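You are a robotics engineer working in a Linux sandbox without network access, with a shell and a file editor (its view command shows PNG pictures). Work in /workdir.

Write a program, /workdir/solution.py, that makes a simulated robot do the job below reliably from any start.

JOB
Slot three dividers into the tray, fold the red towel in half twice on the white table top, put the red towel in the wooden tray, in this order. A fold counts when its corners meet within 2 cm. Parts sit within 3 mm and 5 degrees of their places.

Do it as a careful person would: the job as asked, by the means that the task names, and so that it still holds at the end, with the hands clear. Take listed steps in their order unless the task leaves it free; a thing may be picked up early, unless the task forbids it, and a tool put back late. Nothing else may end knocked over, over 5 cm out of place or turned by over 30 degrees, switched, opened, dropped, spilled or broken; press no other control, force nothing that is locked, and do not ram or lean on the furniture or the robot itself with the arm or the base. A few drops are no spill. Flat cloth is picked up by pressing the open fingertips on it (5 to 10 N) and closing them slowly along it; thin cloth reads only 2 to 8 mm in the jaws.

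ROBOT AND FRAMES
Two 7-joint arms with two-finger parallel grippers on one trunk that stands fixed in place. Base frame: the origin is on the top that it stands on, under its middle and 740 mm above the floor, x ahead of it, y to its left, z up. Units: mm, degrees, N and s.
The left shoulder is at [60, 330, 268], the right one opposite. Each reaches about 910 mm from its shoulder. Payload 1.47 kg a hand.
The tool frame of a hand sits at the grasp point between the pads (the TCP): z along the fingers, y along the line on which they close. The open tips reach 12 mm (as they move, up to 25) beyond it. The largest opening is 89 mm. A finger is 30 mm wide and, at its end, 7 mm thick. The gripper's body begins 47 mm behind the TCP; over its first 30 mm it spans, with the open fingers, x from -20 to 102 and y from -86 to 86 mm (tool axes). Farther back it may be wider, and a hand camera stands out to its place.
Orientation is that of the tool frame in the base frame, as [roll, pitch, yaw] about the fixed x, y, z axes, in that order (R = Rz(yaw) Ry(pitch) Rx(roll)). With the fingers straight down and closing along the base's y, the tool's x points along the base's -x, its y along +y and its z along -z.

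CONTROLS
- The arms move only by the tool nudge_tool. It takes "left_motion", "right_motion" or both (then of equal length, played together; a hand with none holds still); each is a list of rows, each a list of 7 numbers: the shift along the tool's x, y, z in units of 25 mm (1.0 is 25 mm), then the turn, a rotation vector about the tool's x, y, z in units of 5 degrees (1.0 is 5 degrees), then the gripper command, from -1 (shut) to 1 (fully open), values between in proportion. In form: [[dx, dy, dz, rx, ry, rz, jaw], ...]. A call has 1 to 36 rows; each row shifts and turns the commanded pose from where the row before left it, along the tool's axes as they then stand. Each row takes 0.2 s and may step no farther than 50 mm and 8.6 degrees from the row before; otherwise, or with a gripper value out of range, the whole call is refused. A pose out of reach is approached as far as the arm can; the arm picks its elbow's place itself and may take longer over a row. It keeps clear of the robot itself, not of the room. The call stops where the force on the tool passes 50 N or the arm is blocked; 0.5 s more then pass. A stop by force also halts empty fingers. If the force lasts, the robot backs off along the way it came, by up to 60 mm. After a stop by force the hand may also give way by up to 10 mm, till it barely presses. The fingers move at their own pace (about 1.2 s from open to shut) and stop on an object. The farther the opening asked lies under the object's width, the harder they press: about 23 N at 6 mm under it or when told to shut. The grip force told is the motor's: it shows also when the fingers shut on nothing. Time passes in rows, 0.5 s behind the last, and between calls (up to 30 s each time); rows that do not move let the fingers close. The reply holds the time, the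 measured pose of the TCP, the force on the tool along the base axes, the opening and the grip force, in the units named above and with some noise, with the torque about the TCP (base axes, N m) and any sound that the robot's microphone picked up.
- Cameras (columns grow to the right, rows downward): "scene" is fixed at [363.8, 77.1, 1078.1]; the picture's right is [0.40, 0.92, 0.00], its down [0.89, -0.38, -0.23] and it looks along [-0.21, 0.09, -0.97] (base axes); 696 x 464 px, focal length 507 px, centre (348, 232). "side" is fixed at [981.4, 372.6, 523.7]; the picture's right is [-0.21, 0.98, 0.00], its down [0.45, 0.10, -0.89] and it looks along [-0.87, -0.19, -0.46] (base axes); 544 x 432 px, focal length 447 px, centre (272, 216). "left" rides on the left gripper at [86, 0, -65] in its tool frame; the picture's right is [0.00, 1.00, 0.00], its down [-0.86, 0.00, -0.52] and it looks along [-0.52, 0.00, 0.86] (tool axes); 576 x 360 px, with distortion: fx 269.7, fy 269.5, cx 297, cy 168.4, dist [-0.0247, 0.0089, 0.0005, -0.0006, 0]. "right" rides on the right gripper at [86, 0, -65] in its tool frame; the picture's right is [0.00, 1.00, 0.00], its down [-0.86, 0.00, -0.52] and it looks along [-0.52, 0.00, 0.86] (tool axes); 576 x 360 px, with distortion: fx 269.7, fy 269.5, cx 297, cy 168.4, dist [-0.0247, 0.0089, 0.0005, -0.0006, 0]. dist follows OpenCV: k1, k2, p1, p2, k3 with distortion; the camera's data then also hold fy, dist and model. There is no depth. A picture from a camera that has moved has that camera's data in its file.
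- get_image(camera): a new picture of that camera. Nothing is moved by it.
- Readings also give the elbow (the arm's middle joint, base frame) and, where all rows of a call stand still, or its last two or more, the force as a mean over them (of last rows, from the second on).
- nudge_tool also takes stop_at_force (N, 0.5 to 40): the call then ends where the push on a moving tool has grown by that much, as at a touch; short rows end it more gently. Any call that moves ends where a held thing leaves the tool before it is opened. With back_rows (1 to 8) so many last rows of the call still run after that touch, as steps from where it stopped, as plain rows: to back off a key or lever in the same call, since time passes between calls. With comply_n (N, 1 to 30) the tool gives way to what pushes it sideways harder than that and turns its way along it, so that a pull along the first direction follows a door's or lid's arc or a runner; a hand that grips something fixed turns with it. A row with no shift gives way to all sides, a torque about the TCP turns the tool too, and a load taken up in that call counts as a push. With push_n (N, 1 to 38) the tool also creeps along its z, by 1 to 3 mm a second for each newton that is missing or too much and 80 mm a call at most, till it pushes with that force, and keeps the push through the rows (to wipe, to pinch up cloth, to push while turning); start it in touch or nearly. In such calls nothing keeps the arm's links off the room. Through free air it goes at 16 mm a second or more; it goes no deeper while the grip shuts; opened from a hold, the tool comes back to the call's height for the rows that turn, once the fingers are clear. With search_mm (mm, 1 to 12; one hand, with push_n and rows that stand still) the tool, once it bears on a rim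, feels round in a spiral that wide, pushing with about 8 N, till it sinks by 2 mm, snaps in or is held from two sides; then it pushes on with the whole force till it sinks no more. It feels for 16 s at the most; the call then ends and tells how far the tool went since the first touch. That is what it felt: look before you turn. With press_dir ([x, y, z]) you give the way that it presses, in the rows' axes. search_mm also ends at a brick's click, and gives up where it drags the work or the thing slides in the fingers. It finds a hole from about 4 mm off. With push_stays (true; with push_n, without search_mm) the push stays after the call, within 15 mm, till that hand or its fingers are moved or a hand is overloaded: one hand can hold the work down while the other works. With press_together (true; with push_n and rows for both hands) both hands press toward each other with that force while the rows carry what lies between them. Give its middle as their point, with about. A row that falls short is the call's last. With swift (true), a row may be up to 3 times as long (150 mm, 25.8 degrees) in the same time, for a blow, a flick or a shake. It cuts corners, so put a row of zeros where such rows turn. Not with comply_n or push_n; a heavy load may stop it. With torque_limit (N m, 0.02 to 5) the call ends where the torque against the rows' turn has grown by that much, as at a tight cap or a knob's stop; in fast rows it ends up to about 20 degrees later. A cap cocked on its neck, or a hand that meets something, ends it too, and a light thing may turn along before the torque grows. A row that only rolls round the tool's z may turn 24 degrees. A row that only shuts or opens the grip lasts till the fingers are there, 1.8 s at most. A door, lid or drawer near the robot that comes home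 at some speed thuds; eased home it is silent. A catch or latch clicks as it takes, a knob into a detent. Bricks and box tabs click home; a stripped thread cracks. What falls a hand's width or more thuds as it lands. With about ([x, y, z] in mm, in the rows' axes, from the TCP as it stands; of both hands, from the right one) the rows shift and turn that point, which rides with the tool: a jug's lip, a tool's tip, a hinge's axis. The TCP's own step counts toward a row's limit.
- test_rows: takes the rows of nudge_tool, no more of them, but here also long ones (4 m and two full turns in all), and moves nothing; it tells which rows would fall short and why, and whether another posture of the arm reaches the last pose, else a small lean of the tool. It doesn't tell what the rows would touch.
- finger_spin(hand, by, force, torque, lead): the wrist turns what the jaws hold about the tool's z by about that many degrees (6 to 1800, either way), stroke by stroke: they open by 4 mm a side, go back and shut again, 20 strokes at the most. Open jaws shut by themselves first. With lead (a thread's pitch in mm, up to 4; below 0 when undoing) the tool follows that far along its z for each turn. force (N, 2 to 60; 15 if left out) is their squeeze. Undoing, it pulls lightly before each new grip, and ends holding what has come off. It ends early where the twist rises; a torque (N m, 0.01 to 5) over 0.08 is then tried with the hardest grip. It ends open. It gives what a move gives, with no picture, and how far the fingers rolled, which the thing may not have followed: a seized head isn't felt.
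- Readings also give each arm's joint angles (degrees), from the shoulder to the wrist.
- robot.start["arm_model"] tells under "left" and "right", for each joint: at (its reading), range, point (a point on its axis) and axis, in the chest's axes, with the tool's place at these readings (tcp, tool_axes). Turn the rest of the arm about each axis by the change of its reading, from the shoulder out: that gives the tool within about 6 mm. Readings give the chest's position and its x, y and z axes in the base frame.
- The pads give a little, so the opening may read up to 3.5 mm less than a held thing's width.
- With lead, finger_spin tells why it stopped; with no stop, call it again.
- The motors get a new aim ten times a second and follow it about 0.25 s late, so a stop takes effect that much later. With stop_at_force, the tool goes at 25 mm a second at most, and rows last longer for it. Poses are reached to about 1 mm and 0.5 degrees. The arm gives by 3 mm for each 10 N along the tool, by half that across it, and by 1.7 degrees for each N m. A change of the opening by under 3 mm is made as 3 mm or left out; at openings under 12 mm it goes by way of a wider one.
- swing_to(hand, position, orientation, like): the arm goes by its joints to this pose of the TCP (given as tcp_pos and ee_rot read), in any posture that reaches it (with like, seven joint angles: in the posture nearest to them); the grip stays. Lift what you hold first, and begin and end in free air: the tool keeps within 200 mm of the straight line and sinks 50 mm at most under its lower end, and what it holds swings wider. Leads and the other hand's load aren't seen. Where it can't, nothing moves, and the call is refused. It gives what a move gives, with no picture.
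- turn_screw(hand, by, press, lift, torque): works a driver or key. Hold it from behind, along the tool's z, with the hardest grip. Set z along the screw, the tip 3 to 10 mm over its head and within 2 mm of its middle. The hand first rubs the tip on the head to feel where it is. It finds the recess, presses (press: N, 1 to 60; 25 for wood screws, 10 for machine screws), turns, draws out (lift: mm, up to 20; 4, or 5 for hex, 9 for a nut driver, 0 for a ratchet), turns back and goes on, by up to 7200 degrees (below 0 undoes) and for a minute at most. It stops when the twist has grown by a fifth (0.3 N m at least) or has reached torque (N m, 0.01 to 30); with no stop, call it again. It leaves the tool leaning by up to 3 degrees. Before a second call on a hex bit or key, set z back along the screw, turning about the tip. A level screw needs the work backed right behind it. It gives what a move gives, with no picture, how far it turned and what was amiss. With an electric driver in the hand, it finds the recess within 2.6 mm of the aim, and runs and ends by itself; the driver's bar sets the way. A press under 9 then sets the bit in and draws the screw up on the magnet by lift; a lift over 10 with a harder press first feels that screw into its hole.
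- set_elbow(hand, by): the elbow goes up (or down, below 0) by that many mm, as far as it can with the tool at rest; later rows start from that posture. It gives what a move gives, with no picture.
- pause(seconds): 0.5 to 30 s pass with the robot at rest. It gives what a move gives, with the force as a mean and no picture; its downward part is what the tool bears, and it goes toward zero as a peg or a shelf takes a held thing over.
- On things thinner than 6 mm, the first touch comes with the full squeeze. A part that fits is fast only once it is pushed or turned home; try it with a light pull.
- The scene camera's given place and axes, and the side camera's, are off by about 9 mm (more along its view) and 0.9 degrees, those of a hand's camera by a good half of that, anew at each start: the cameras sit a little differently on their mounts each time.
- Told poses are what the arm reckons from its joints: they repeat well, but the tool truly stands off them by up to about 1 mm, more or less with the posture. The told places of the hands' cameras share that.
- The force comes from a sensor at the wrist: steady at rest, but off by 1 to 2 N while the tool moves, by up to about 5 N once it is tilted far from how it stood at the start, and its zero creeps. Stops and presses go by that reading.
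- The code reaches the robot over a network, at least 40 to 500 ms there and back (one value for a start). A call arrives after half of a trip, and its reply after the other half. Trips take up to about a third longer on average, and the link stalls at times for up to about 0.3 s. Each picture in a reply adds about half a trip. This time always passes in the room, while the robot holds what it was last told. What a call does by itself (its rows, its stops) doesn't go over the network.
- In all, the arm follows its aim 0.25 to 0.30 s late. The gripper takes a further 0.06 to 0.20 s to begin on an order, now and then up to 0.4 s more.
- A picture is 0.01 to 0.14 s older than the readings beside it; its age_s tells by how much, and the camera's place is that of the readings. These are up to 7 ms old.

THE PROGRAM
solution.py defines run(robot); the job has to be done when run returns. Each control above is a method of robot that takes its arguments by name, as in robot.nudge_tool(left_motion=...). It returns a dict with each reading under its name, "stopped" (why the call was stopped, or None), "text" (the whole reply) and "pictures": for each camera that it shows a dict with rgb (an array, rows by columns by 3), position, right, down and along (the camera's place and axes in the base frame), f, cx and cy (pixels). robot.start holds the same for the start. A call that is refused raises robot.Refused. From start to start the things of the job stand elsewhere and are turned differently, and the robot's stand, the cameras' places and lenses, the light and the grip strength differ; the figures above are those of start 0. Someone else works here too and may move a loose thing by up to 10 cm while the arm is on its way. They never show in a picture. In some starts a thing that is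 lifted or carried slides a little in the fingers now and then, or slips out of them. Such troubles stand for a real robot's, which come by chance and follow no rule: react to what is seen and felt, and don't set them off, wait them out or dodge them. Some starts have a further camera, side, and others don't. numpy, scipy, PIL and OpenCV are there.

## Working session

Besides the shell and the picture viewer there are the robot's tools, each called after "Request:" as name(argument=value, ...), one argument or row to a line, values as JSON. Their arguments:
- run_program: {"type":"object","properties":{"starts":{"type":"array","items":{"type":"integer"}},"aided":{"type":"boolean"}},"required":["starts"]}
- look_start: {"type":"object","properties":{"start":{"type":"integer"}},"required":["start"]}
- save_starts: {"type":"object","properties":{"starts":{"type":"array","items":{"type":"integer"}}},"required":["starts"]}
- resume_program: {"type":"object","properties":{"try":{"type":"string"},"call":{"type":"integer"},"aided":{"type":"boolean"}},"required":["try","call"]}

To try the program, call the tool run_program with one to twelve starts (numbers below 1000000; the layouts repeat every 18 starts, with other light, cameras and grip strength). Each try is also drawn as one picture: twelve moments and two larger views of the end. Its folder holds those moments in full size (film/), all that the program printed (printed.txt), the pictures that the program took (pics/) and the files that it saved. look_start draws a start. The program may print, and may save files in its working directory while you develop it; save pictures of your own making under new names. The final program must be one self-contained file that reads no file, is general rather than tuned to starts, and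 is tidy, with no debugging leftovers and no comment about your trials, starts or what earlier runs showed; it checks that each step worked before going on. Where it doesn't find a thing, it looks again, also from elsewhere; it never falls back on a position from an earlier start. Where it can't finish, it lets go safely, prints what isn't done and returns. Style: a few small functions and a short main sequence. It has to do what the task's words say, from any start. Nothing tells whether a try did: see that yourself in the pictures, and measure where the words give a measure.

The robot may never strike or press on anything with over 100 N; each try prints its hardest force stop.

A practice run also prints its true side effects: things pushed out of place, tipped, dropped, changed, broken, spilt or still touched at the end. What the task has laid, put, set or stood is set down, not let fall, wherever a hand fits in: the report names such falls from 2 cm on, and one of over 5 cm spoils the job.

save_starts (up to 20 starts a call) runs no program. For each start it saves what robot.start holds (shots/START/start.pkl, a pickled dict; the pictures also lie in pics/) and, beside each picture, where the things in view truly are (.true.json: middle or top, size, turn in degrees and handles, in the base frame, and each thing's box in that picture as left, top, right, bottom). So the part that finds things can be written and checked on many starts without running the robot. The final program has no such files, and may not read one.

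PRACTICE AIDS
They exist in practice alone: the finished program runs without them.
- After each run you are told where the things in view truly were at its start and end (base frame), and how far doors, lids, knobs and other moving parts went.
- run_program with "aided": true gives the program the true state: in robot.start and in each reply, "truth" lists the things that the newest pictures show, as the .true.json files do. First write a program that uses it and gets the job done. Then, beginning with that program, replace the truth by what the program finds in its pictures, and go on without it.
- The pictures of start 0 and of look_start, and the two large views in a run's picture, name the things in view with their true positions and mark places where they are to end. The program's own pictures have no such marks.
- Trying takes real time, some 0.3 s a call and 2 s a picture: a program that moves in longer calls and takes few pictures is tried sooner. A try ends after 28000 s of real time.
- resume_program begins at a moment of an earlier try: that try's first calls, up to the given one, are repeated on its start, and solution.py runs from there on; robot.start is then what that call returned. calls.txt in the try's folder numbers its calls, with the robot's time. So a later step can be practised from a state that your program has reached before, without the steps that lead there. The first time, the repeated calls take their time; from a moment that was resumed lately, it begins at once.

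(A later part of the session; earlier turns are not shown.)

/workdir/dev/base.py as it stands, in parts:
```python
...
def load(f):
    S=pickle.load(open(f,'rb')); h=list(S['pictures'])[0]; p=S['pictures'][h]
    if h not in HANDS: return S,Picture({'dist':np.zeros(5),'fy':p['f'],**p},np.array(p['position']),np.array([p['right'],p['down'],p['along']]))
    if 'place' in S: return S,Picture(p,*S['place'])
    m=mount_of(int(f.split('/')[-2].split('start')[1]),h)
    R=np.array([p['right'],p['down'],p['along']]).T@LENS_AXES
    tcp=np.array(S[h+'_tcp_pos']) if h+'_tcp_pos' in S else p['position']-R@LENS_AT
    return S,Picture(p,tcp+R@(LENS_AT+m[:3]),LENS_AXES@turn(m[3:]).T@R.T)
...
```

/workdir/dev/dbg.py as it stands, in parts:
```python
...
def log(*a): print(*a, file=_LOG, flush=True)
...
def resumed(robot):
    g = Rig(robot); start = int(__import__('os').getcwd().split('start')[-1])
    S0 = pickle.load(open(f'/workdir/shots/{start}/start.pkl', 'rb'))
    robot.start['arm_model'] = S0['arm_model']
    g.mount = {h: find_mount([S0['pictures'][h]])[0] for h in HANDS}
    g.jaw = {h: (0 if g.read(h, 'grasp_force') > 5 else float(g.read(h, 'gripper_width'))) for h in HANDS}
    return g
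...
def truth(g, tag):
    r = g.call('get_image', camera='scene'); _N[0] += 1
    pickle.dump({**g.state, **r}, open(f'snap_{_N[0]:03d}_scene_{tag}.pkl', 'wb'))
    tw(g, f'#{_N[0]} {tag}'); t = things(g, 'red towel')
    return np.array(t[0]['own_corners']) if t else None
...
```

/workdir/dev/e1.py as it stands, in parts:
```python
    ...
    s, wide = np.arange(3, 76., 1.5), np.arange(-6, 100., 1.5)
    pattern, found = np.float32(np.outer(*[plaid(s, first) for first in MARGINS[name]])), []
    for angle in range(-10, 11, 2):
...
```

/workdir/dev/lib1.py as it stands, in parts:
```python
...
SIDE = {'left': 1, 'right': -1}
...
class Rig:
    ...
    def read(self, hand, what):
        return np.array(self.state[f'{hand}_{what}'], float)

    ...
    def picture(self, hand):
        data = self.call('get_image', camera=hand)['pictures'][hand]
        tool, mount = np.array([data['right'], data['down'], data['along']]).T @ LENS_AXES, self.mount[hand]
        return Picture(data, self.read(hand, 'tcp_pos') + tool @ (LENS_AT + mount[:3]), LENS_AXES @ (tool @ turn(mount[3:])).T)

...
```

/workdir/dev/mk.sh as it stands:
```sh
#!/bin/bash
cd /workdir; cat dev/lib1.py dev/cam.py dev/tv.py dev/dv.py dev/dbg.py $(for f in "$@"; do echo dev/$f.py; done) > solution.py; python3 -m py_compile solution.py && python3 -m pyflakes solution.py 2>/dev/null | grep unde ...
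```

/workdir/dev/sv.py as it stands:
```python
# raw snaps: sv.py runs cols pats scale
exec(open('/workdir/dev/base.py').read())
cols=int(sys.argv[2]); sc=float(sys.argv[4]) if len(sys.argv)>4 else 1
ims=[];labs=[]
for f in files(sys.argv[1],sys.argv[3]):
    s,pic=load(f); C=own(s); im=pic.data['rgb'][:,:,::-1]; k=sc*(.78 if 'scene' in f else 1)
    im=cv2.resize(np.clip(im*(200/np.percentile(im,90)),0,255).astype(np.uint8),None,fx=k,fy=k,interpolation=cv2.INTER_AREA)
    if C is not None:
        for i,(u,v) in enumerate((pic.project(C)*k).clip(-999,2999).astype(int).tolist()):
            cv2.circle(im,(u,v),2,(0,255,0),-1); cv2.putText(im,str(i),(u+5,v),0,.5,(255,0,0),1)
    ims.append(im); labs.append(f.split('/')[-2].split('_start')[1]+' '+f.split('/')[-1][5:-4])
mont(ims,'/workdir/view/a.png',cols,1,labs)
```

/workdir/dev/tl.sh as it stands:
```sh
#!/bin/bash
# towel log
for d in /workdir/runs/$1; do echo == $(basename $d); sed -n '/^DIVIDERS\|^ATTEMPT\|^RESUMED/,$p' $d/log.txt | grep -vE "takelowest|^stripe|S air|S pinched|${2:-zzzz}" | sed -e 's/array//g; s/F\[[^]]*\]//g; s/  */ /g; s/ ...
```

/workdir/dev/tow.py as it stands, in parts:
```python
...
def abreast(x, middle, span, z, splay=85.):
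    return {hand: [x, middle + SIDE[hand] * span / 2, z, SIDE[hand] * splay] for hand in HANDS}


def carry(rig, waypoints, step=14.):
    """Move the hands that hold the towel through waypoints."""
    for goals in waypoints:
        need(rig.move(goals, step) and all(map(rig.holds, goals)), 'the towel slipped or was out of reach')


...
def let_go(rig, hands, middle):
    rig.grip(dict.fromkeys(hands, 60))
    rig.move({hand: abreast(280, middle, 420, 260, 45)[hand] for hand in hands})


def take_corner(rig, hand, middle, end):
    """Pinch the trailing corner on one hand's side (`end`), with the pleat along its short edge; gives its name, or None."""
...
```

```bash
cd /workdir/dev; ./tl.sh '104*' 'lowest' 210; python sv.py '104*' 4 'takecorner,curtain,firstfold,secondfold,seepacket' .8
```

```text
== 104_start17
DIVIDERS 384.8 222
ATTEMPT 0 384.8 222
 T #40 findtowel c 228 ([[288,191,1],[175,245,1],[37,114,1],[213,84,42]],0.26,67.0,'spread',262)
 S heap c 233 | l [180 120 52 -60 0 0] w1.7  
length 303.14
length 456.69
length 456.48
length 447.05
length 446.39
length 526.11
 T #89 diagonal c 412 ([[305,215,125],[353,400,387],[332,81,146],[351,-109,403]],0.2,407.0,'spread',509)
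 T #90 takecorner c 420 ([[397,202,1],[183,392,20],[395,74,4],[149,-106,35]],0.56,37.0,'spread',499)
corner Corner(point=([396.4,204.2]),inward=-172.75,name=0,flaw=0.67,gap=3.01)
 S closed c 425 | l [363 192 26 -38 0 0] w2.6 | r [280 -71 261 -45 0 0] w59.7 
length 528.67
 T #98 diagonal c 455 ([[351,409,389],[356,166,210],[352,-115,395],[355,77,133]],0.17,413.0,'spread',524)
 T #99 takecorner c 463 ([[196,412,2],[349,221,2],[175,-132,16],[396,82,5]],0.49,31.0,'spread',544)
corner Corner(point=([348. ,219.7]),inward=-176.26,name=1,flaw=1.94,gap=1.13)
 T #100 takecorner c 468 ([[196,412,2],[349,221,2],[175,-132,16],[396,82,5]],0.49,31.0,'spread',544)
corner Corner(point=([396.8,81. ]),inward=174.49,name=3,flaw=0.58,gap=2.82)
 S closed c 473 | l [279 350 259 45 0 0] w60.1 | r [364 93 26 40 0 0] w0.0 
STOP 859.6 stopped in row 3 (right hand): the held thing left the tool; the commanded pose is now the measured one
 T #101 takecorner c 478 ([[196,409,1],[361,218,2],[190,-131,13],[397,83,6]],0.48,32.0,'spread',540)
corner Corner(point=([399.4,84.7]),inward=166.82,name=3,flaw=1.37,gap=4.46)
 S closed c 483 | l [279 350 259 45 0 0] w60.1 | r [366 104 26 32 0 0] w2.6 
length 475.71
length 514.12
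 T #113 diagonal c 531 ([[329,134,234],[352,390,393],[324,33,167],[353,-106,394]],0.19,421.0,'spread',496)
 T #114 takecorner c 539 ([[203,120,11],[204,390,1],[314,71,1],[214,-98,5]],0.32,44.0,'spread',488)
corner Corner(point=None,inward=0,name=0,flaw=inf,gap=0)
 T #115 takecorner c 544 ([[203,120,11],[204,390,1],[314,71,1],[214,-98,5]],0.32,44.0,'spread',488)
corner Corner(point=([314.4,71.1]),inward=177.76,name=2,flaw=0.97,gap=1.42)
 S closed c 549 | l [280 350 261 45 0 0] w59.7 | r [280 81 27 43 1 0] w2.6 
length 515.12
 T #120 diagonal c 570 ([[350,383,393],[360,277,260],[339,-123,373],[358,52,137]],0.2,420.0,'spread',506)
 T #121 takecorner c 578 ([[174,403,1],[343,236,1],[172,-140,9],[397,59,6]],0.51,35.0,'spread',543)
corner Corner(point=([355. ,245.5]),inward=-167.40,name=0,flaw=1.33,gap=3.68)
 S closed c 583 | l [324 231 26 -32 0 0] w2.3 | r [280 -71 261 -45 0 0] w60.4 
length 483.72
length 510.68
 T #133 diagonal c 632 ([[287,272,237],[345,382,399],[348,183,312],[352,-98,404]],0.27,421.0,'spread',480)
 T #134 takecorner c 640 ([[322,224,1],[184,395,19],[346,55,1],[211,-93,1]],0.39,42.0,'spread',489)
corner Corner(point=([320.9,226.2]),inward=-171.48,name=0,flaw=0.89,gap=1.87)
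STOP 1199.9 stopped in row 12 (left hand): the held thing left the tool; the commanded pose is now the measured one
 S closed c 646 | l [288 213 26 -37 0 0] w2.3 | r [280 -70 260 -45 0 0] w60.4 
length 517.50
 T #139 diagonal c 668 ([[352,398,372],[306,237,150],[351,-105,394],[337,59,169]],0.17,419.0,'spread',503)
 T #140 takecorner c 676 ([[211,408,4],[386,240,1],[221,-114,1],[331,87,13]],0.45,28.0,'spread',522)
corner Corner(point=([387.4,237.3]),inward=-169.36,name=1,flaw=0.69,gap=4.47)
 S closed c 681 | l [355 224 26 -34 0 0] w2.0 | r [280 -71 260 -45 0 0] w59.7 
length 511.64
 T #145 diagonal c 703 ([[351,238,132],[340,378,347],[327,8,170],[353,-109,387]],0.24,425.0,'spread',488)
 T #146 takecorner c 711 ([[392,246,1],[180,385,20],[377,26,1],[149,-109,9]],0.55,62.0,'spread',495)
corner Corner(point=([390.8,245.1]),inward=-166.20,name=0,flaw=0.56,gap=1.23)
 S closed c 716 | l [196 389 75 85 0 0] w2.0 | r [359 231 26 -31 0 0] w2.6 
names {'left': 1,'right': 0} 717
 S taut 270 c 723 | l [350 285 479 85 0 0] w2.0 | r [350 15 479 -85 0 0] w2.3 
 T #147 curtain c 726 ([[566,2,427],[548,271,406],[498,146,81],[555,6,60]],0.09,457.0,'spread',435)
 T #148 firstfold c 735 ([[190,0,8],[105,219,38],[460,158,-35],[456,67,-94]],0.55,42.0,'spread',404)
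front 454.99 -0.50
 T #149 frontend c 737 ([[190,0,8],[105,219,38],[460,158,-35],[456,67,-94]],0.55,42.0,'spread',404)
seeming 68.94
ends {'left': ([298.7,229.2]),'right': ([341.3,51.6])} 13.50 227.65
SETBACK the towel did not lie flat
 T #150 setback c 738 ([[190,0,8],[105,219,38],[460,158,-35],[456,67,-94]],0.55,42.0,'spread',404)
```

View /workdir/view/a.png

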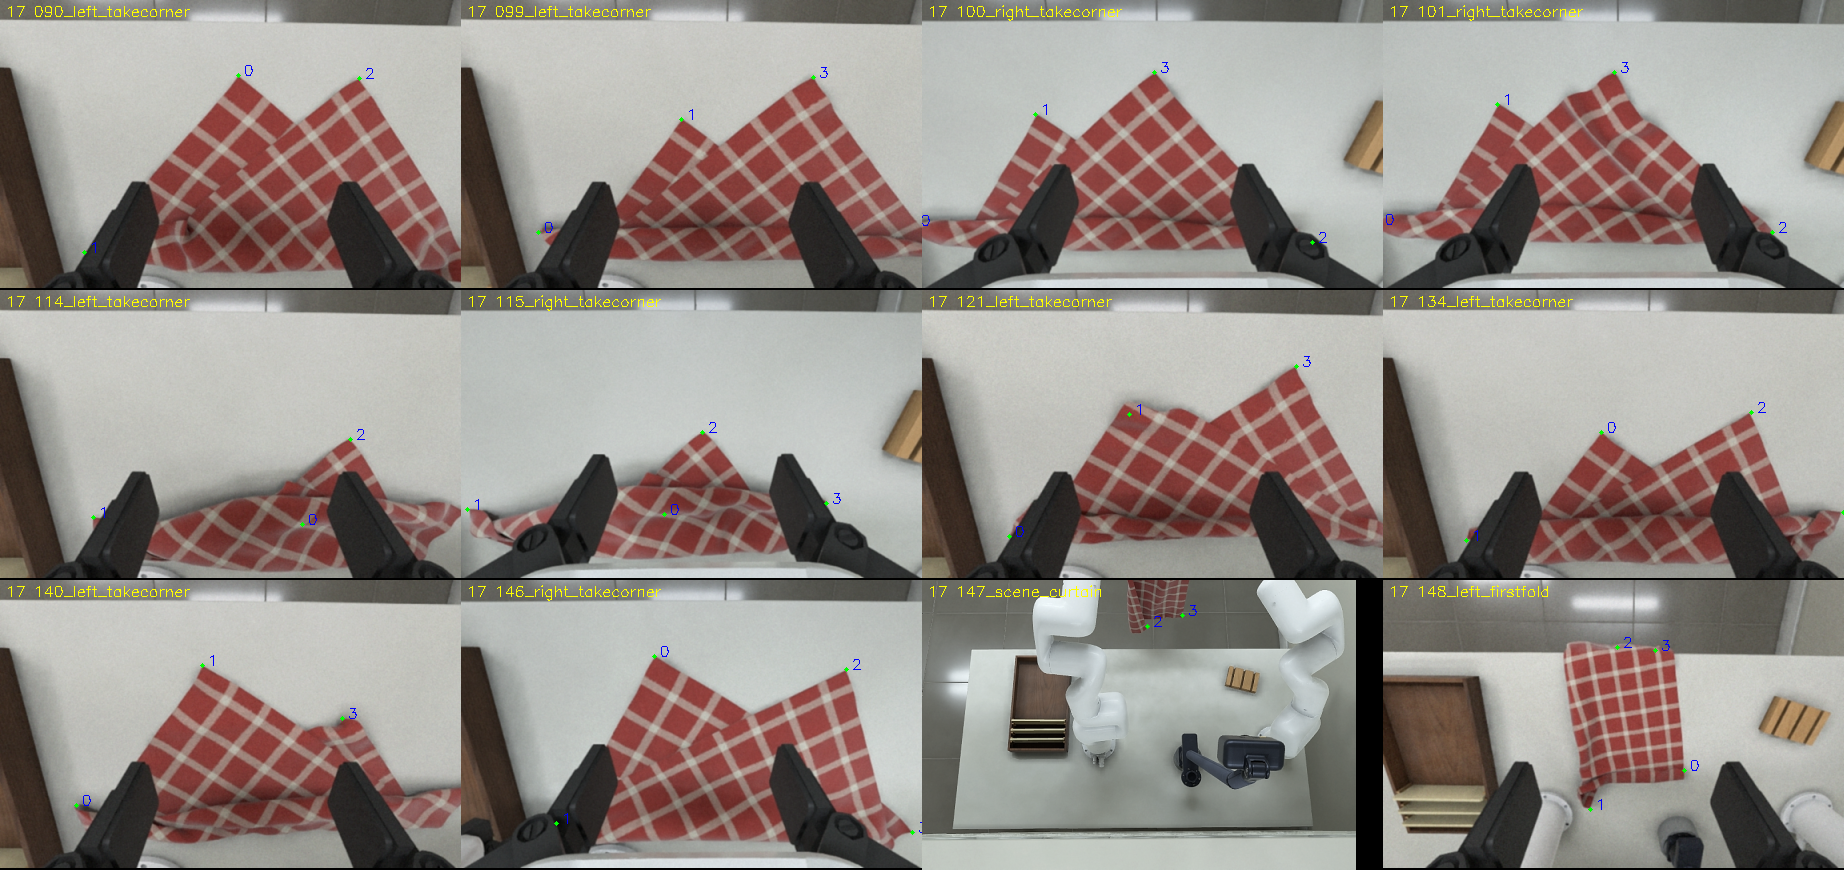

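```bash
cd /workdir/dev; sed -n '/^DIVIDERS/,/#89 diagonal/p' ../runs/104_start17/log.txt | sed -e 's/array//g; s/F\[[^]]*\]//g; s/  */ /g; s/\([0-9]\.[0-9]\)[0-9]*/\1/g; s/, /,/g; s/np.float32//g' | awk '/takelowest/{n++; if(n%4!=0) next} {print}' | cut -c1-170; python sv.py '104*' 6 '042_,043_,046_,047_,050_,053_,056_,057_,060_,063_,066_,067_,070_,073_,076_,077_,080_,083_' .55
```

```text
DIVIDERS 384.8 222
ATTEMPT 0 384.8 222
 T #40 findtowel t 394.4 call 228 ([[288,191,1],[175,245,1],[37,114,1],[213,84,42]],0.2,67.0,'spread',262)
 S heap t 403.2 call 233 | l [180 120 52 -60 0 0] w1.7 | r [ 320 -480 400 0 10 0] w0.0 
 T #44 takelowest t 422.1 call 245 ([[362,138,448],[269,90,442],[323,70,394],[358,92,384]],0.1,668.0,'spread',106)
lowest (([357.4,94. ,384.9]),[68.5,77.3,70.0])
lowest (([359. ,32.4,386.9]),[32.8,32.5,45.6])
 S air t 442.5 call 257 | l [ 310 70 690 -111 20 0] w1.7 | r [359 28 427 -76 -90 0] w2.3 
length 303.1
 T #48 takelowest t 466.8 call 266 ([[398,69,271],[388,78,243],[331,99,675],[310,71,696]],0.0,696.0,'spread',459)
lowest (([284. ,64.9,224.3]),[50.4,61.2,69.1])
 T #52 takelowest t 481.2 call 276 ([[365,137,270],[361,132,248],[315,105,674],[306,73,694]],0.0,694.0,'spread',453)
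lowest (([319.3,10.2,230.4]),[70.7,84.4,50.7])
 T #56 takelowest t 497.4 call 286 ([[361,58,275],[357,61,247],[335,75,670],[315,68,694]],0.0,694.0,'spread',449)
lowest (([257.2,91.8,233.3]),[49.2,50.7,63.2])
 S air t 511.9 call 292 | l [259 96 273 76 -90 0] w2.3 | r [311 71 690 -7 20 0] w2.0 
length 456.6
 T #60 takelowest t 537.8 call 306 ([[353,65,550],[294,20,570],[281,48,226],[265,104,225]],0.1,693.0,'spread',356)
lowest (([278.5,60.4,227.8]),[52.0,43.3,47.1])
 T #64 takelowest t 552.4 call 316 ([[323,50,545],[266,44,566],[302,117,232],[343,122,233]],0.1,697.0,'spread',350)
lowest (([301.8,121.2,232. ]),[54.5,56.7,60.9])
lowest (([270.7,35.6,233.5]),[54.8,50.9,45.7])
 S air t 574.1 call 328 | l [310 70 690 19 20 0] w2.0 | r [274 31 274 -55 -90 0] w2.3 
length 456.4
 T #68 takelowest t 595.3 call 337 ([[253,105,279],[317,133,278],[313,74,697],[327,96,690]],0.1,697.0,'spread',423)
lowest (([300.6,1.5,232.6]),[64.3,76.8,69.8])
 T #72 takelowest t 611.2 call 347 ([[268,70,289],[280,114,284],[305,75,693],[303,101,681]],0.1,693.0,'spread',411)
lowest (([361.5,15.2,242.6]),[67.9,66.3,63.1])
 T #76 takelowest t 627.3 call 357 ([[262,136,284],[326,136,287],[318,67,695],[338,77,681]],0.1,695.0,'spread',420)
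lowest (([268. ,42.3,242.9]),[53.8,60.4,68.8])
 S air t 642.0 call 363 | l [270 46 283 76 -90 0] w3.6 | r [310 70 690 -7 20 0] w2.3 
length 447.0
 T #80 takelowest t 667.9 call 377 ([[272,125,626],[288,120,579],[291,114,238],[362,49,237]],0.0,687.0,'spread',406)
lowest (([358.9,53.4,237.2]),[49.7,49.9,46.8])
 T #84 takelowest t 682.5 call 387 ([[350,138,641],[348,122,585],[354,120,243],[352,16,242]],0.0,688.0,'spread',417)
lowest (([350. ,20. ,243.6]),[46.7,59.5,61.6])
 S air t 690.8 call 391 | l [ 310 70 689 -111 20 0] w3.6 | r [349 16 284 -97 -90 0] w2.0 
length 446.3
 T #88 takelowest t 721.2 call 406 ([[280,97,273],[300,104,155],[351,60,409],[312,72,701]],0.1,701.0,'spread',547)
lowest (([312.9,113.9,163.9]),[10.9,41.6,59.8])
 S air t 730.3 call 410 | l [312 119 204 97 -90 0] w2.0 | r [310 70 691 58 20 0] w2.0 
length 526.1
 T #89 diagonal t 735.6 call 412 ([[305,215,125],[353,400,387],[332,81,146],[351,-109,403]],0.2,407.0,'spread',509)
```

View /workdir/view/a.png

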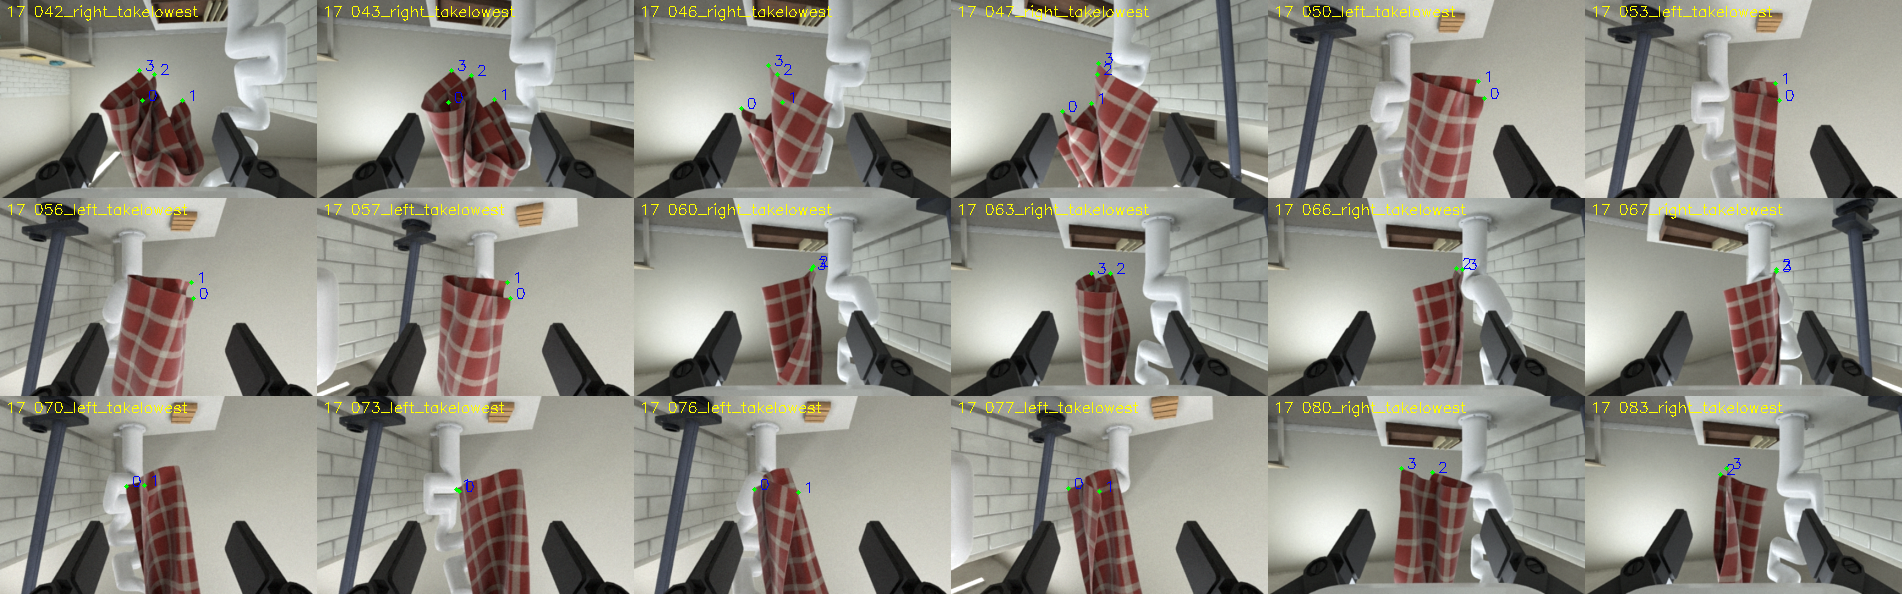

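```bash
cd /workdir/dev; python - <<'E'
import pickle
S=pickle.load(open('/workdir/shots/10/start.pkl','rb'))
print(S['arm_model']['left']['range'], S['arm_model']['left']['at'])
E
grep -H -E "S taut|curtain|^names" ../runs/0[4-9]*/log.txt | sed -e 's/array//g; s/F\[[^]]*\]//g; s/  */ /g; s/, /,/g; s,../runs/,,; s,/log.txt,,' | cut -c1-150 | grep -vE "taut (5[0-9][0-9]|4)" | tail -60; ./tl.sh '09[34]*' 'lowest|ELBOW' 170
```

```text
[[-175.0, 175.0], [-116.0, 118.0], [-175.0, 175.0], [-3.0, 181.0], [-175.0, 175.0], [-95.0, 178.0], [-175.0, 175.0]] [-36.85, -31.18, 18.68, 130.08, 9.69, 79.87, 157.58]
040_start8: S taut t 291.6 call 27 | l [350 295 271 85 0] w2.8 | r [350 5 270 -85 0] w2.8 
053_start11: S taut 294 t 311.8 call 167 | l [350 -4 480 85 0 0] w1.5 | r [ 350 -297 480 -85 0 0] w1.5 
053_start11: S taut 289 t 389.9 call 198 | l [350 -6 270 85 0 0] w2.4 | r [ 350 -294 270 -85 0 0] w2.4 
053_start11: S taut 288 t 680.5 call 347 | l [349 -6 480 85 0 0] w2.0 | r [ 350 -294 481 -85 0 0] w1.5 
053_start12: S taut 270 t 189.4 call 90 | l [350 -15 479 85 0 0] w2.8 | r [ 350 -285 480 -85 0 0] w1.6 
053_start12: S taut 301 t 269.6 call 123 | l [350 1 270 85 0 0] w2.8 | r [ 350 -301 271 -85 0 0] w2.8 
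053_start3: S taut 258 t 172.6 call 98 | l [350 279 480 85 0 0] w1.9 | r [350 21 480 -85 0 0] w1.6 
084_start12:names {'right': 1,'left': 0}
084_start12: S taut 270 t 377.1 call 174 | l [350 -15 480 85 0 0] w1.9 | r [ 350 -284 480 -85 0 0] w2.8 
084_start12: T #33 curtain t 383.0 call 177 ([[549,-12,463],[564,-296,421],[576,-330,58],[566,-18,65]],0.12,469.0,'spread',515)
084_start12: S taut 283 t 441.9 call 199 | l [350 -10 271 85 0 0] w2.5 | r [ 350 -290 270 -85 -1 0] w2.5 
093_start0:names {'right': 3,'left': 2}
093_start0: S taut 276 t 295.1 call 157 | l [350 288 480 85 0 0] w1.5 | r [350 12 480 -85 0 0] w2.4 
093_start0: T #30 curtain t 305.2 call 164 ([[532,11,40],[600,290,76],[550,298,459],[569,5,407]],0.14,473.0,'spread',508)
093_start0:names {'left': 0,'right': 1}
093_start0: S taut 276 t 501.7 call 272 | l [350 288 480 85 0 0] w2.0 | r [350 12 480 -85 0 0] w1.5 
093_start0: T #50 curtain t 511.0 call 279 ([[552,312,438],[550,11,459],[472,54,67],[549,283,39]],0.12,468.0,'spread',500)
094_start10:names {'right': 0,'left': 1}
094_start10: S taut 276 t 274.8 call 157 | l [351 288 481 85 0 0] w2.0 | r [350 12 480 -85 0 0] w2.4 
094_start10: T #31 curtain t 280.0 call 160 ([[559,-5,427],[551,299,454],[457,317,94],[567,22,59]],0.1,474.0,'spread',482)
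094_start10:names {'left': 3,'right': 2}
094_start10: S taut 252 t 448.8 call 253 | l [349 276 480 85 0 0] w2.0 | r [349 24 479 -85 0 0] w1.6 
094_start10: T #49 curtain t 453.8 call 256 ([[527,337,54],[467,65,63],[552,22,456],[567,291,427]],0.09,468.0,'spread',511)
095_start10:names {'right': 1,'left': 0}
095_start10: S taut 306 t 370.4 call 75 | l [350 303 480 85 0 0] w1.6 | r [350 -2 479 -85 0 0] w2.0 
095_start10: T #13 curtain t 375.6 call 78 ([[562,325,434],[563,3,405],[529,-9,39],[555,316,56]],0.09,443.0,'spread',518)
095_start10: S taut 277 t 421.4 call 101 | l [350 288 270 85 0 0] w2.4 | r [350 12 270 -85 0 0] w2.8 
097_start10: T #2 curtain t 473.2 call 16 ([[352,-1,1],[208,-40,78],[410,0,277],[402,8,10]],0.11,306.0,'spread',286)
098_start10: T #2 curtain t 487.6 call 24 ([[384,10,10],[406,4,272],[407,-6,291],[398,17,30]],0.07,307.0,'spread',282)
== 093_start0
DIVIDERS 149.2 78
ATTEMPT 0 149.2 78
 T #16 findtowel c 84 ([[336,174,1],[249,229,1],[83,60,1],[291,15,1]],0.28,71.0,'spread',277)
 S heap c 89 | l [210 70 51 -60 0 0] w2.4  
length 301.15
length 535.86
 S taut 538 c 133 | l [350 409 400 85 0 0] w1.5 | r [ 350 -129 399 -85 0 0] w2.0 
 T #25 freecorner c 137 ([[261,-138,118],[347,57,1],[260,419,121],[399,198,4]],0.29,139.0,'spread',557)
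 T #26 freecorner c 138 ([[261,-138,118],[347,57,1],[260,419,121],[399,198,4]],0.29,139.0,'spread',557)
free {'left': Corner(point=([396.4,201.6]),inward=-177.71,name=3,flaw=0.77,gap=3.74),'right': Corner(point=([312.2,107.2]),inward=-92.33,name=2,flaw=2.44,gap=11.48)}
 T #27 takeedge c 144 ([[202,-83,1],[327,66,1],[261,419,121],[404,197,4]],0.38,140.0,'spread',519)
corner Corner(point=([404.3,199.5]),inward=171.84,name=3,flaw=0.62,gap=1.53)
 S closed c 149 | l [260 406 125 85 0 0] w1.5 | r [370 199 26 -53 0 0] w3.6 
names {'right': 3,'left': 2}
 S taut 276 c 157 | l [350 288 480 85 0 0] w1.5 | r [350 12 480 -85 0 0] w2.4 
 T #28 before c 158 ([[331,2,59],[378,309,94],[351,301,477],[369,-3,442]],0.09,491.0,'spread',514)
 T #29 askew c 160 ([[281,33,167],[397,118,41],[351,265,397],[366,26,522]],0.17,550.0,'spread',490)
 T #30 curtain c 164 ([[532,11,40],[600,290,76],[550,298,459],[569,5,407]],0.14,473.0,'spread',508)
 T #31 firstfold c 173 ([[449,22,-124],[470,340,-76],[185,312,4],[217,3,8]],0.64,33.0,'spread',429)
edges [342.5 155.6] 6.23 304.94
SETBACK the towel did not lie flat
 T #32 setback c 174 ([[449,22,-124],[470,340,-76],[185,312,4],[217,3,8]],0.64,33.0,'spread',429)
ATTEMPT 1 323.9 174
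 T #33 findtowel c 179 ([[449,22,-124],[470,340,-76],[185,312,4],[217,3,8]],0.64,33.0,'spread',429)
 S heap c 184 | l [319 130 52 -38 0 0] w0.0  
 S heap c 187 | l [320 130 42 -38 0 0] w0.0  
 S closed c 192 | l [322 128 26 -38 0 0] w3.2  
length 269.58
length 539.85
 S taut 550 c 247 | l [350 415 399 85 0 0] w2.0 | r [ 350 -135 400 -85 0 0] w1.5 
 T #45 freecorner c 251 ([[409,86,1],[260,-136,122],[385,196,1],[262,423,124]],0.35,143.0,'spread',559)
 T #46 freecorner c 252 ([[409,86,1],[260,-136,122],[385,196,1],[262,423,124]],0.35,143.0,'spread',559)
free {'left': Corner(point=([388. ,192.6]),inward=177.67,name=3,flaw=1.18,gap=18.11),'right': Corner(point=([406.7,85.9]),inward=-178.39,name=0,flaw=0.93,gap=5.78)}
 T #47 takeedge c 258 ([[416,77,1],[260,-137,122],[380,194,1],[290,326,1]],0.4,128.0,'spread',479)
corner Corner(point=([415.3,75.2]),inward=-176.42,name=0,flaw=0.55,gap=1.53)
STOP 487.2 stopped in row 12 (left hand): the held thing left the tool; the commanded pose is now the measured one
 S closed c 264 | l [381 79 26 49 0 0] w2.0 | r [ 260 -133 125 -85 0 0] w1.5 
names {'left': 0,'right': 1}
 S taut 276 c 272 | l [350 288 480 85 0 0] w2.0 | r [350 12 480 -85 0 0] w1.5 
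 T #48 before c 273 ([[352,312,454],[350,9,477],[255,31,92],[358,284,56]],0.12,483.0,'spread',502)
 T #49 askew c 275 ([[352,276,547],[350,45,397],[286,221,38],[341,291,153]],0.12,559.0,'spread',516)
 T #50 curtain c 279 ([[552,312,438],[550,11,459],[472,54,67],[549,283,39]],0.12,468.0,'spread',500)
 T #51 firstfold c 288 ([[263,306,3],[166,59,46],[444,72,-73],[459,280,-106]],0.57,46.0,'spread',397)
edges [342.5 159.4] -3.21 272.75
SETBACK the towel did not lie flat
 T #52 setback c 289 ([[263,306,3],[166,59,46],[444,72,-73],[459,280,-106]],0.57,46.0,'spread',397)
== 094_start10
DIVIDERS 133.9 78
ATTEMPT 0 133.9 78
 T #16 findtowel c 84 ([[328,141,1],[240,188,23],[83,20,1],[293,-11,3]],0.27,66.0,'spread',273)
 S heap c 89 | l [241 80 52 -54 0 0] w2.4  
length 266.29
length 534.19
 T #28 freecorner c 137 ([[399,199,1],[259,415,120],[410,83,1],[261,-127,130]],0.35,143.0,'spread',542)
 T #29 freecorner c 138 ([[399,199,1],[259,415,121],[410,83,1],[261,-127,130]],0.35,143.0,'spread',542)
free {'left': Corner(point=([395.8,202. ]),inward=-179.05,name=0,flaw=0.72,gap=5.29),'right': Corner(point=([370.8,134.4]),inward=-97.18,name=3,flaw=2.23,gap=12.22)}
 T #30 takeedge c 144 ([[415,205,1],[259,415,121],[405,87,1],[108,-47,1]],0.51,144.0,'spread',500)
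corner Corner(point=([414.4,205.8]),inward=170.68,name=0,flaw=0.96,gap=1.47)
 S closed c 149 | l [260 402 130 85 0 0] w2.0 | r [379 207 27 -55 0 0] w2.8 
names {'right': 0,'left': 1}
 S taut 276 c 157 | l [351 288 481 85 0 0] w2.0 | r [350 12 480 -85 0 0] w2.4 
 T #31 curtain c 160 ([[559,-5,427],[551,299,454],[457,317,94],[567,22,59]],0.1,474.0,'spread',482)
 T #32 firstfold c 169 ([[215,2,3],[123,283,48],[388,327,1],[460,62,-88]],0.65,48.0,'spread',425)
front 468.0 -0.32
ends {'left': ([237.8,266. ]),'right': ([287.7,37.6])} 12.32 278.78
SETBACK the towel did not lie flat
 T #33 setback c 170 ([[215,2,3],[123,283,48],[388,327,1],[460,62,-88]],0.65,48.0,'spread',425)
ATTEMPT 1 297.0 170
 T #34 findtowel c 175 ([[215,2,3],[123,283,48],[388,327,1],[460,62,-88]],0.65,48.0,'spread',425)
 S heap c 180 | l [290 149 52 -38 0 0] w0.0  
 S heap c 183 | l [290 150 42 -38 0 0] w0.0  
 S closed c 188 | l [292 149 26 -38 0 0] w2.4  
length 289.93
length 538.97
 T #46 freecorner c 237 ([[258,412,115],[328,216,1],[261,-128,125],[404,60,1]],0.31,148.0,'spread',540)
 T #47 freecorner c 238 ([[258,412,115],[328,216,1],[261,-128,125],[404,60,1]],0.31,148.0,'spread',540)
free {'left': Corner(point=([351.1,198.8]),inward=-177.54,name=3,flaw=2.34,gap=35.70),'right': Corner(point=([401.4,58.6]),inward=172.11,name=3,flaw=0.75,gap=4.42)}
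 T #48 takeedge c 244 ([[302,362,1],[332,207,1],[261,-128,125],[405,55,1]],0.37,136.0,'spread',507)
corner Corner(point=([404.3,52.9]),inward=177.89,name=3,flaw=0.60,gap=1.69)
 S closed c 249 | l [370 60 26 43 0 0] w4.0 | r [ 261 -122 130 -85 0 0] w1.6 
names {'left': 3,'right': 2}
 S taut 252 c 253 | l [349 276 480 85 0 0] w2.0 | r [349 24 479 -85 0 0] w1.6 
 T #49 curtain c 256 ([[527,337,54],[467,65,63],[552,22,456],[567,291,427]],0.09,468.0,'spread',511)
 T #50 firstfold c 265 ([[462,319,-106],[446,23,-74],[109,73,14],[220,290,2]],0.59,35.0,'spread',446)
front 458.0 -0.41
 T #51 frontend c 267 ([[462,319,-106],[446,23,-74],[109,73,14],[220,290,2]],0.59,35.0,'spread',446)
seeming 69.0
ends {'left': ([338.1,291. ]),'right': ([315.3,76.5])} -6.07 260.76
SETBACK the towel did not lie flat
 T #52 setback c 268 ([[462,319,-106],[446,23,-74],[109,73,14],[220,290,2]],0.59,35.0,'spread',446)
```

```bash
cd /workdir/dev; ls ../runs/053_start{11,12,3} ../runs/095_start10 | grep -E "snap|start" | grep -vE "lowest|tray|divider|lookout" | tr '\n' ' ' | cut -c1-2500; python sv.py '084*,09[345]*' 4 'takeedge,takecorner,curtain' .8
```

```text
../runs/053_start11: snap_001_right_park.pkl snap_002_left_park.pkl snap_003_right_findtowel.pkl snap_018_scene_setback.pkl snap_036_left_freecorner.pkl snap_037_right_freecorner.pkl snap_038_left_takeedge.pkl snap_039_right_frontend.pkl snap_040_right_firstfold.pkl snap_041_left_firstfold.pkl snap_042_scene_double.pkl snap_043_right_secondfold.pkl snap_044_scene_setback.pkl snap_045_right_findtowel.pkl snap_067_left_freecorner.pkl snap_068_right_freecorner.pkl snap_069_left_takeedge.pkl snap_070_right_frontend.pkl snap_071_right_firstfold.pkl snap_072_left_firstfold.pkl snap_073_scene_setback.pkl snap_074_scene_end.pkl ../runs/053_start12: snap_001_right_park.pkl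 snap_002_left_park.pkl snap_003_right_findtowel.pkl snap_015_left_freecorner.pkl snap_016_right_freecorner.pkl snap_017_left_takeedge.pkl snap_018_right_frontend.pkl snap_019_right_firstfold.pkl snap_020_left_firstfold.pkl snap_021_scene_double.pkl snap_022_right_secondfold.pkl snap_023_scene_setback.pkl snap_024_right_findtowel.pkl snap_074_scene_setback.pkl snap_124_scene_setback.pkl snap_125_scene_end.pkl ../runs/053_start3: snap_001_left_park.pkl snap_002_right_park.pkl snap_003_left_findtowel.pkl snap_015_left_freecorner.pkl snap_016_right_freecorner.pkl snap_017_left_takeedge.pkl snap_018_left_frontend.pkl snap_019_left_firstfold.pkl snap_020_right_firstfold.pkl snap_021_scene_setback.pkl snap_022_left_findtowel.pkl snap_027_scene_setback.pkl snap_028_left_findtowel.pkl snap_060_scene_setback.pkl snap_061_scene_end.pkl ../runs/095_start10: snap_001_scene_diagonal.pkl snap_002_left_takecorner.pkl snap_003_right_takecorner.pkl snap_011_scene_diagonal.pkl snap_012_right_takecorner.pkl snap_013_scene_curtain.pkl snap_014_left_firstfold.pkl snap_015_left_frontend.pkl snap_016_scene_double.pkl snap_017_left_secondfold.pkl snap_018_left_secondfold.pkl snap_019_right_secondfold.pkl snap_020_left_seepacket.pkl snap_021_left_seepacket.pkl snap_023_scene_hanging.pkl snap_024_scene_laid.pkl snap_025_left_seepacket.pkl 
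```

View /workdir/view/a.png

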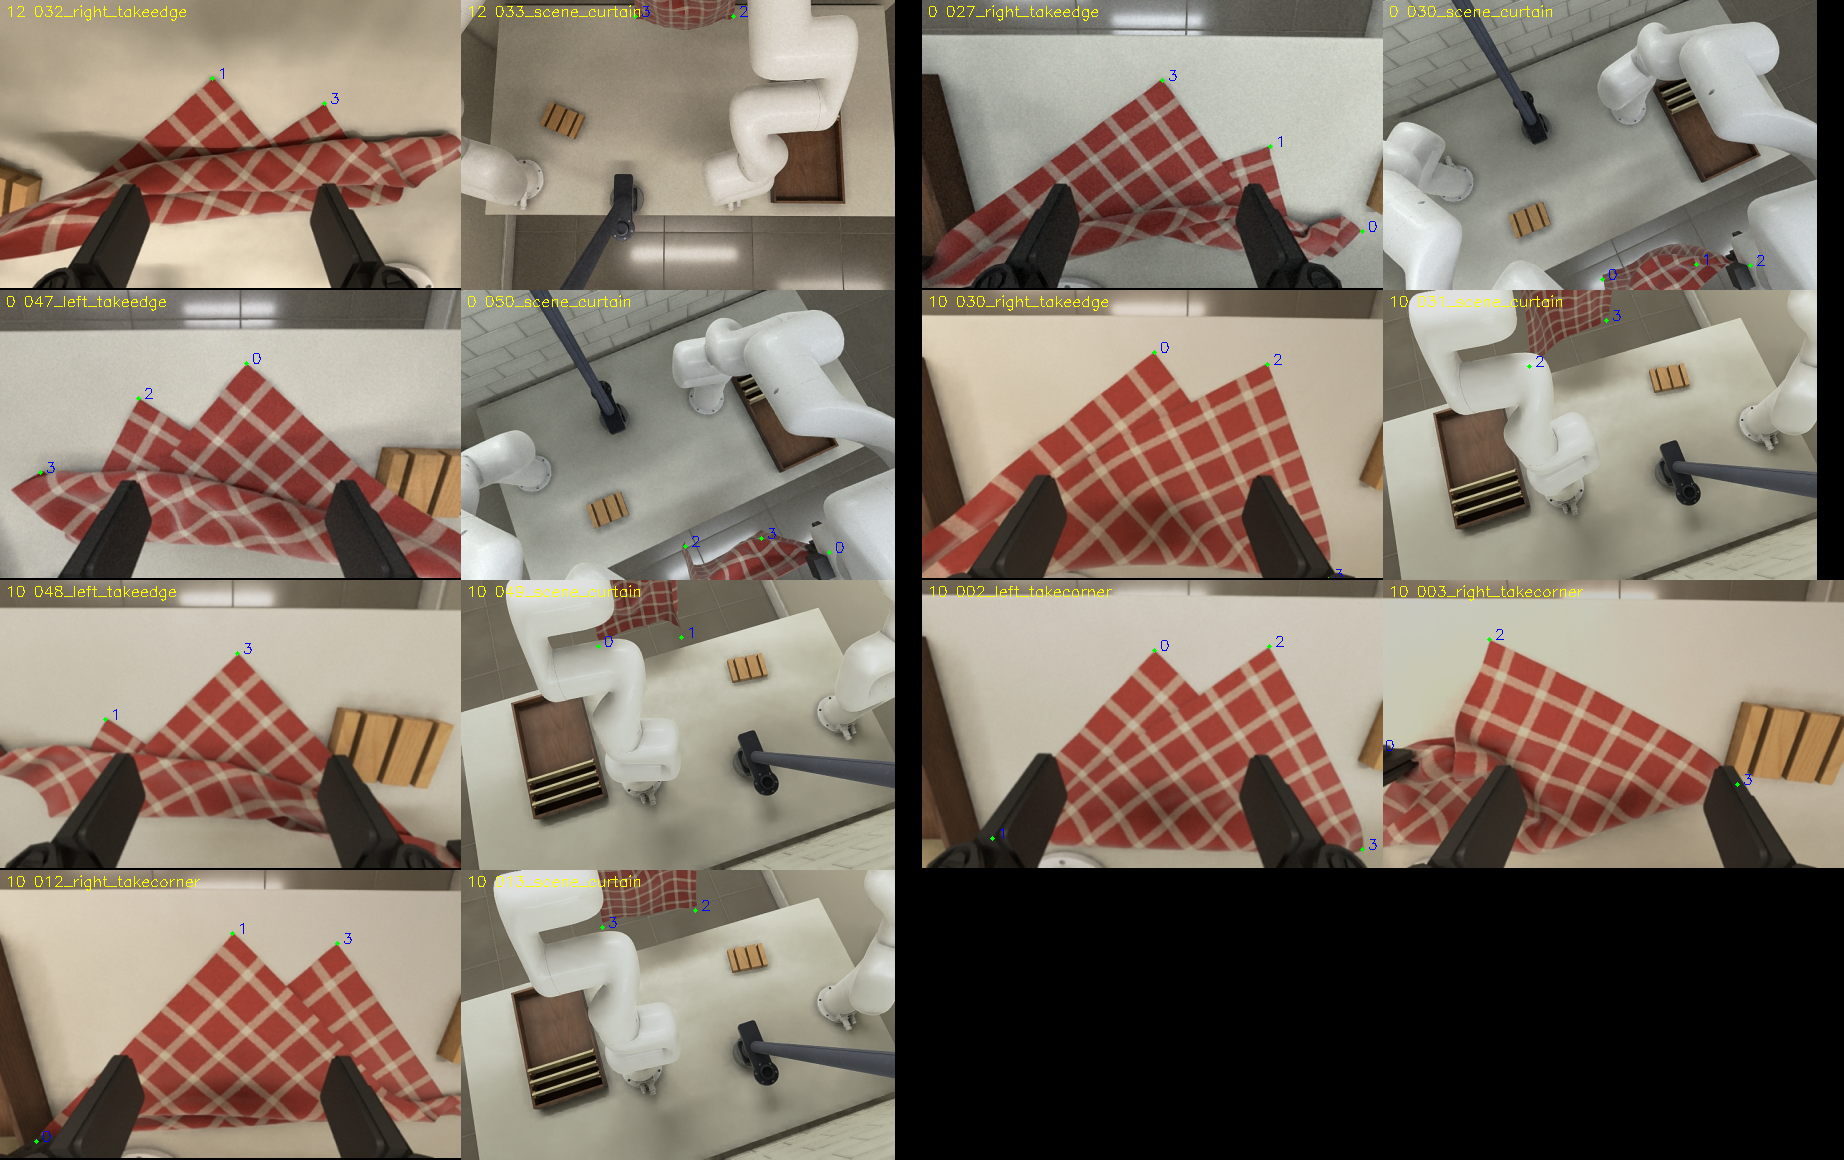

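```bash
cd /workdir/dev; cat > x26.py <<'E'
@guarded
def run(robot):
    rig = resumed(robot); side = 1; log('RESUMED'); middle = 140; keeper, taker = 'left', 'right'
    try:
        carry(rig, [abreast(350, middle, 490, 400)], 25)
        carry(rig, [abreast(x, middle, 524, z) for x, z in ((545, 305), (300, 172), (195, 75))], 18)
        let_go(rig, [taker], middle)
        log('name', take_corner(rig, taker, middle, keeper))
        middle = 150
        carry(rig, [abreast(350, middle, 200, 200, 70)], 25)
        def at(span, h):
            g = abreast(350, middle, span, 480); g[keeper][3] = h * SIDE[keeper]; return g
        for h in (85, -5, -95, -160):
            carry(rig, [at(240, h)], 30)
            pull = lambda: (rig.read('right', 'wrist_force')[1] - rig.read('left', 'wrist_force')[1]) / 2
            slack, span = pull(), 240
            while span < 320 and pull() < slack + .8:
                span += 10; carry(rig, [at(span, h)])
            log('HEADING', h, 'taut', span, pull() - slack)
            rig.picture(taker, f'h{h}'); rig.picture(keeper, f'h{h}')
            carry(rig, [at(240, h)], 30)
    except Setback as e:
        log('SETBACK', e); truth(rig, 'setback')
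E
./mk.sh div tow x26
```

```text
(no output)
```

Request:
resume_program(
  try="094_start10",
  call=132,
  aided=true,
)

```text
start 10: the program ran to its end; ended at 295 s after 41 calls; force stops 0; side effects: lt towel is still touched; picture: runs/105_start10/film.png
truly, at the start (base frame, mm): tray divider middle [296.0, -152.0, 30.0], turned 173.0 degrees; tray divider middle [301.0, -112.0, 30.0], turned 173.0 degrees; tray divider middle [306.0, -72.0, 30.0], turned 173.0 degrees; red towel middle [234.0, 74.0, 20.0], its own corners [[328.0, 141.0, 1.0], [240.0, 188.0, 23.0], [83.0, 20.0, 1.0], [293.0, -11.0, 3.0]], 26% lying open; white table top top [100.0, 200.0, 0.0], turned 90.0 degrees; wooden tray top [274.0, 550.0, 6.0], turned 90.0 degrees; wooden tray middle [222.0, 550.0, 20.0], turned 90.0 degrees; slotted block middle [301.0, -112.0, 11.0], turned 173.0 degrees
truly, at the end (base frame, mm): tray divider middle [145.0, 551.0, 30.0], turned -90.0 degrees; tray divider middle [110.0, 552.0, 30.0], turned -90.0 degrees; tray divider middle [74.0, 551.0, 30.0], turned -90.0 degrees; red towel middle [352.0, 168.0, 281.0], its own corners [[352.0, 10.0, 447.0], [340.0, 267.0, 472.0], [354.0, 184.0, 96.0], [344.0, 35.0, 56.0]], 9% lying open; white table top top [100.0, 200.0, 0.0], turned 90.0 degrees; wooden tray top [275.0, 551.0, 6.0], turned 90.0 degrees
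```

```bash
cd /workdir/dev; ./tl.sh '105*' 'lowest' 210; python sv.py '105*' 3 'snap' .9
```

```text
== 105_start10
RESUMED
 T #1 takecorner c 9 ([[396,202,1],[194,415,65],[399,84,1],[127,-94,1]],0.54,90.0,'spread',517)
corner Corner(point=([395.3,204.2]),inward=-179.14,name=0,flaw=0.86,gap=1.66)
 S closed c 14 | l [195 402 75 85 0 0] w2.0 | r [361 198 27 -44 0 0] w5.2 
name 0
HEADING 85 taut 280 1.75
 T #2 h85 c 22 ([[352,-9,449],[352,303,471],[310,322,99],[353,10,70]],0.11,491.0,'spread',496)
 T #3 h85 c 23 ([[352,-9,449],[352,303,471],[301,316,99],[351,11,70]],0.11,491.0,'spread',496)
HEADING -5 taut 270 1.70
 T #4 h-5 c 29 ([[352,-5,451],[362,283,471],[335,339,93],[345,17,70]],0.1,489.0,'spread',496)
 T #5 h-5 c 30 ([[352,-5,451],[362,283,472],[333,338,93],[344,17,70]],0.1,489.0,'spread',496)
HEADING -95 taut 250 5.39
 T #6 h-95 c 34 ([[351,7,451],[349,260,472],[409,332,97],[348,19,73]],0.1,488.0,'spread',484)
 T #7 h-95 c 35 ([[351,7,451],[349,260,472],[415,329,97],[351,19,73]],0.1,488.0,'spread',482)
HEADING -160 taut 250 4.70
 T #8 h-160 c 39 ([[350,10,447],[339,269,473],[348,185,99],[335,38,58]],0.09,487.0,'spread',474)
 T #9 h-160 c 40 ([[350,10,447],[339,269,473],[365,171,99],[339,36,58]],0.1,487.0,'spread',475)
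```

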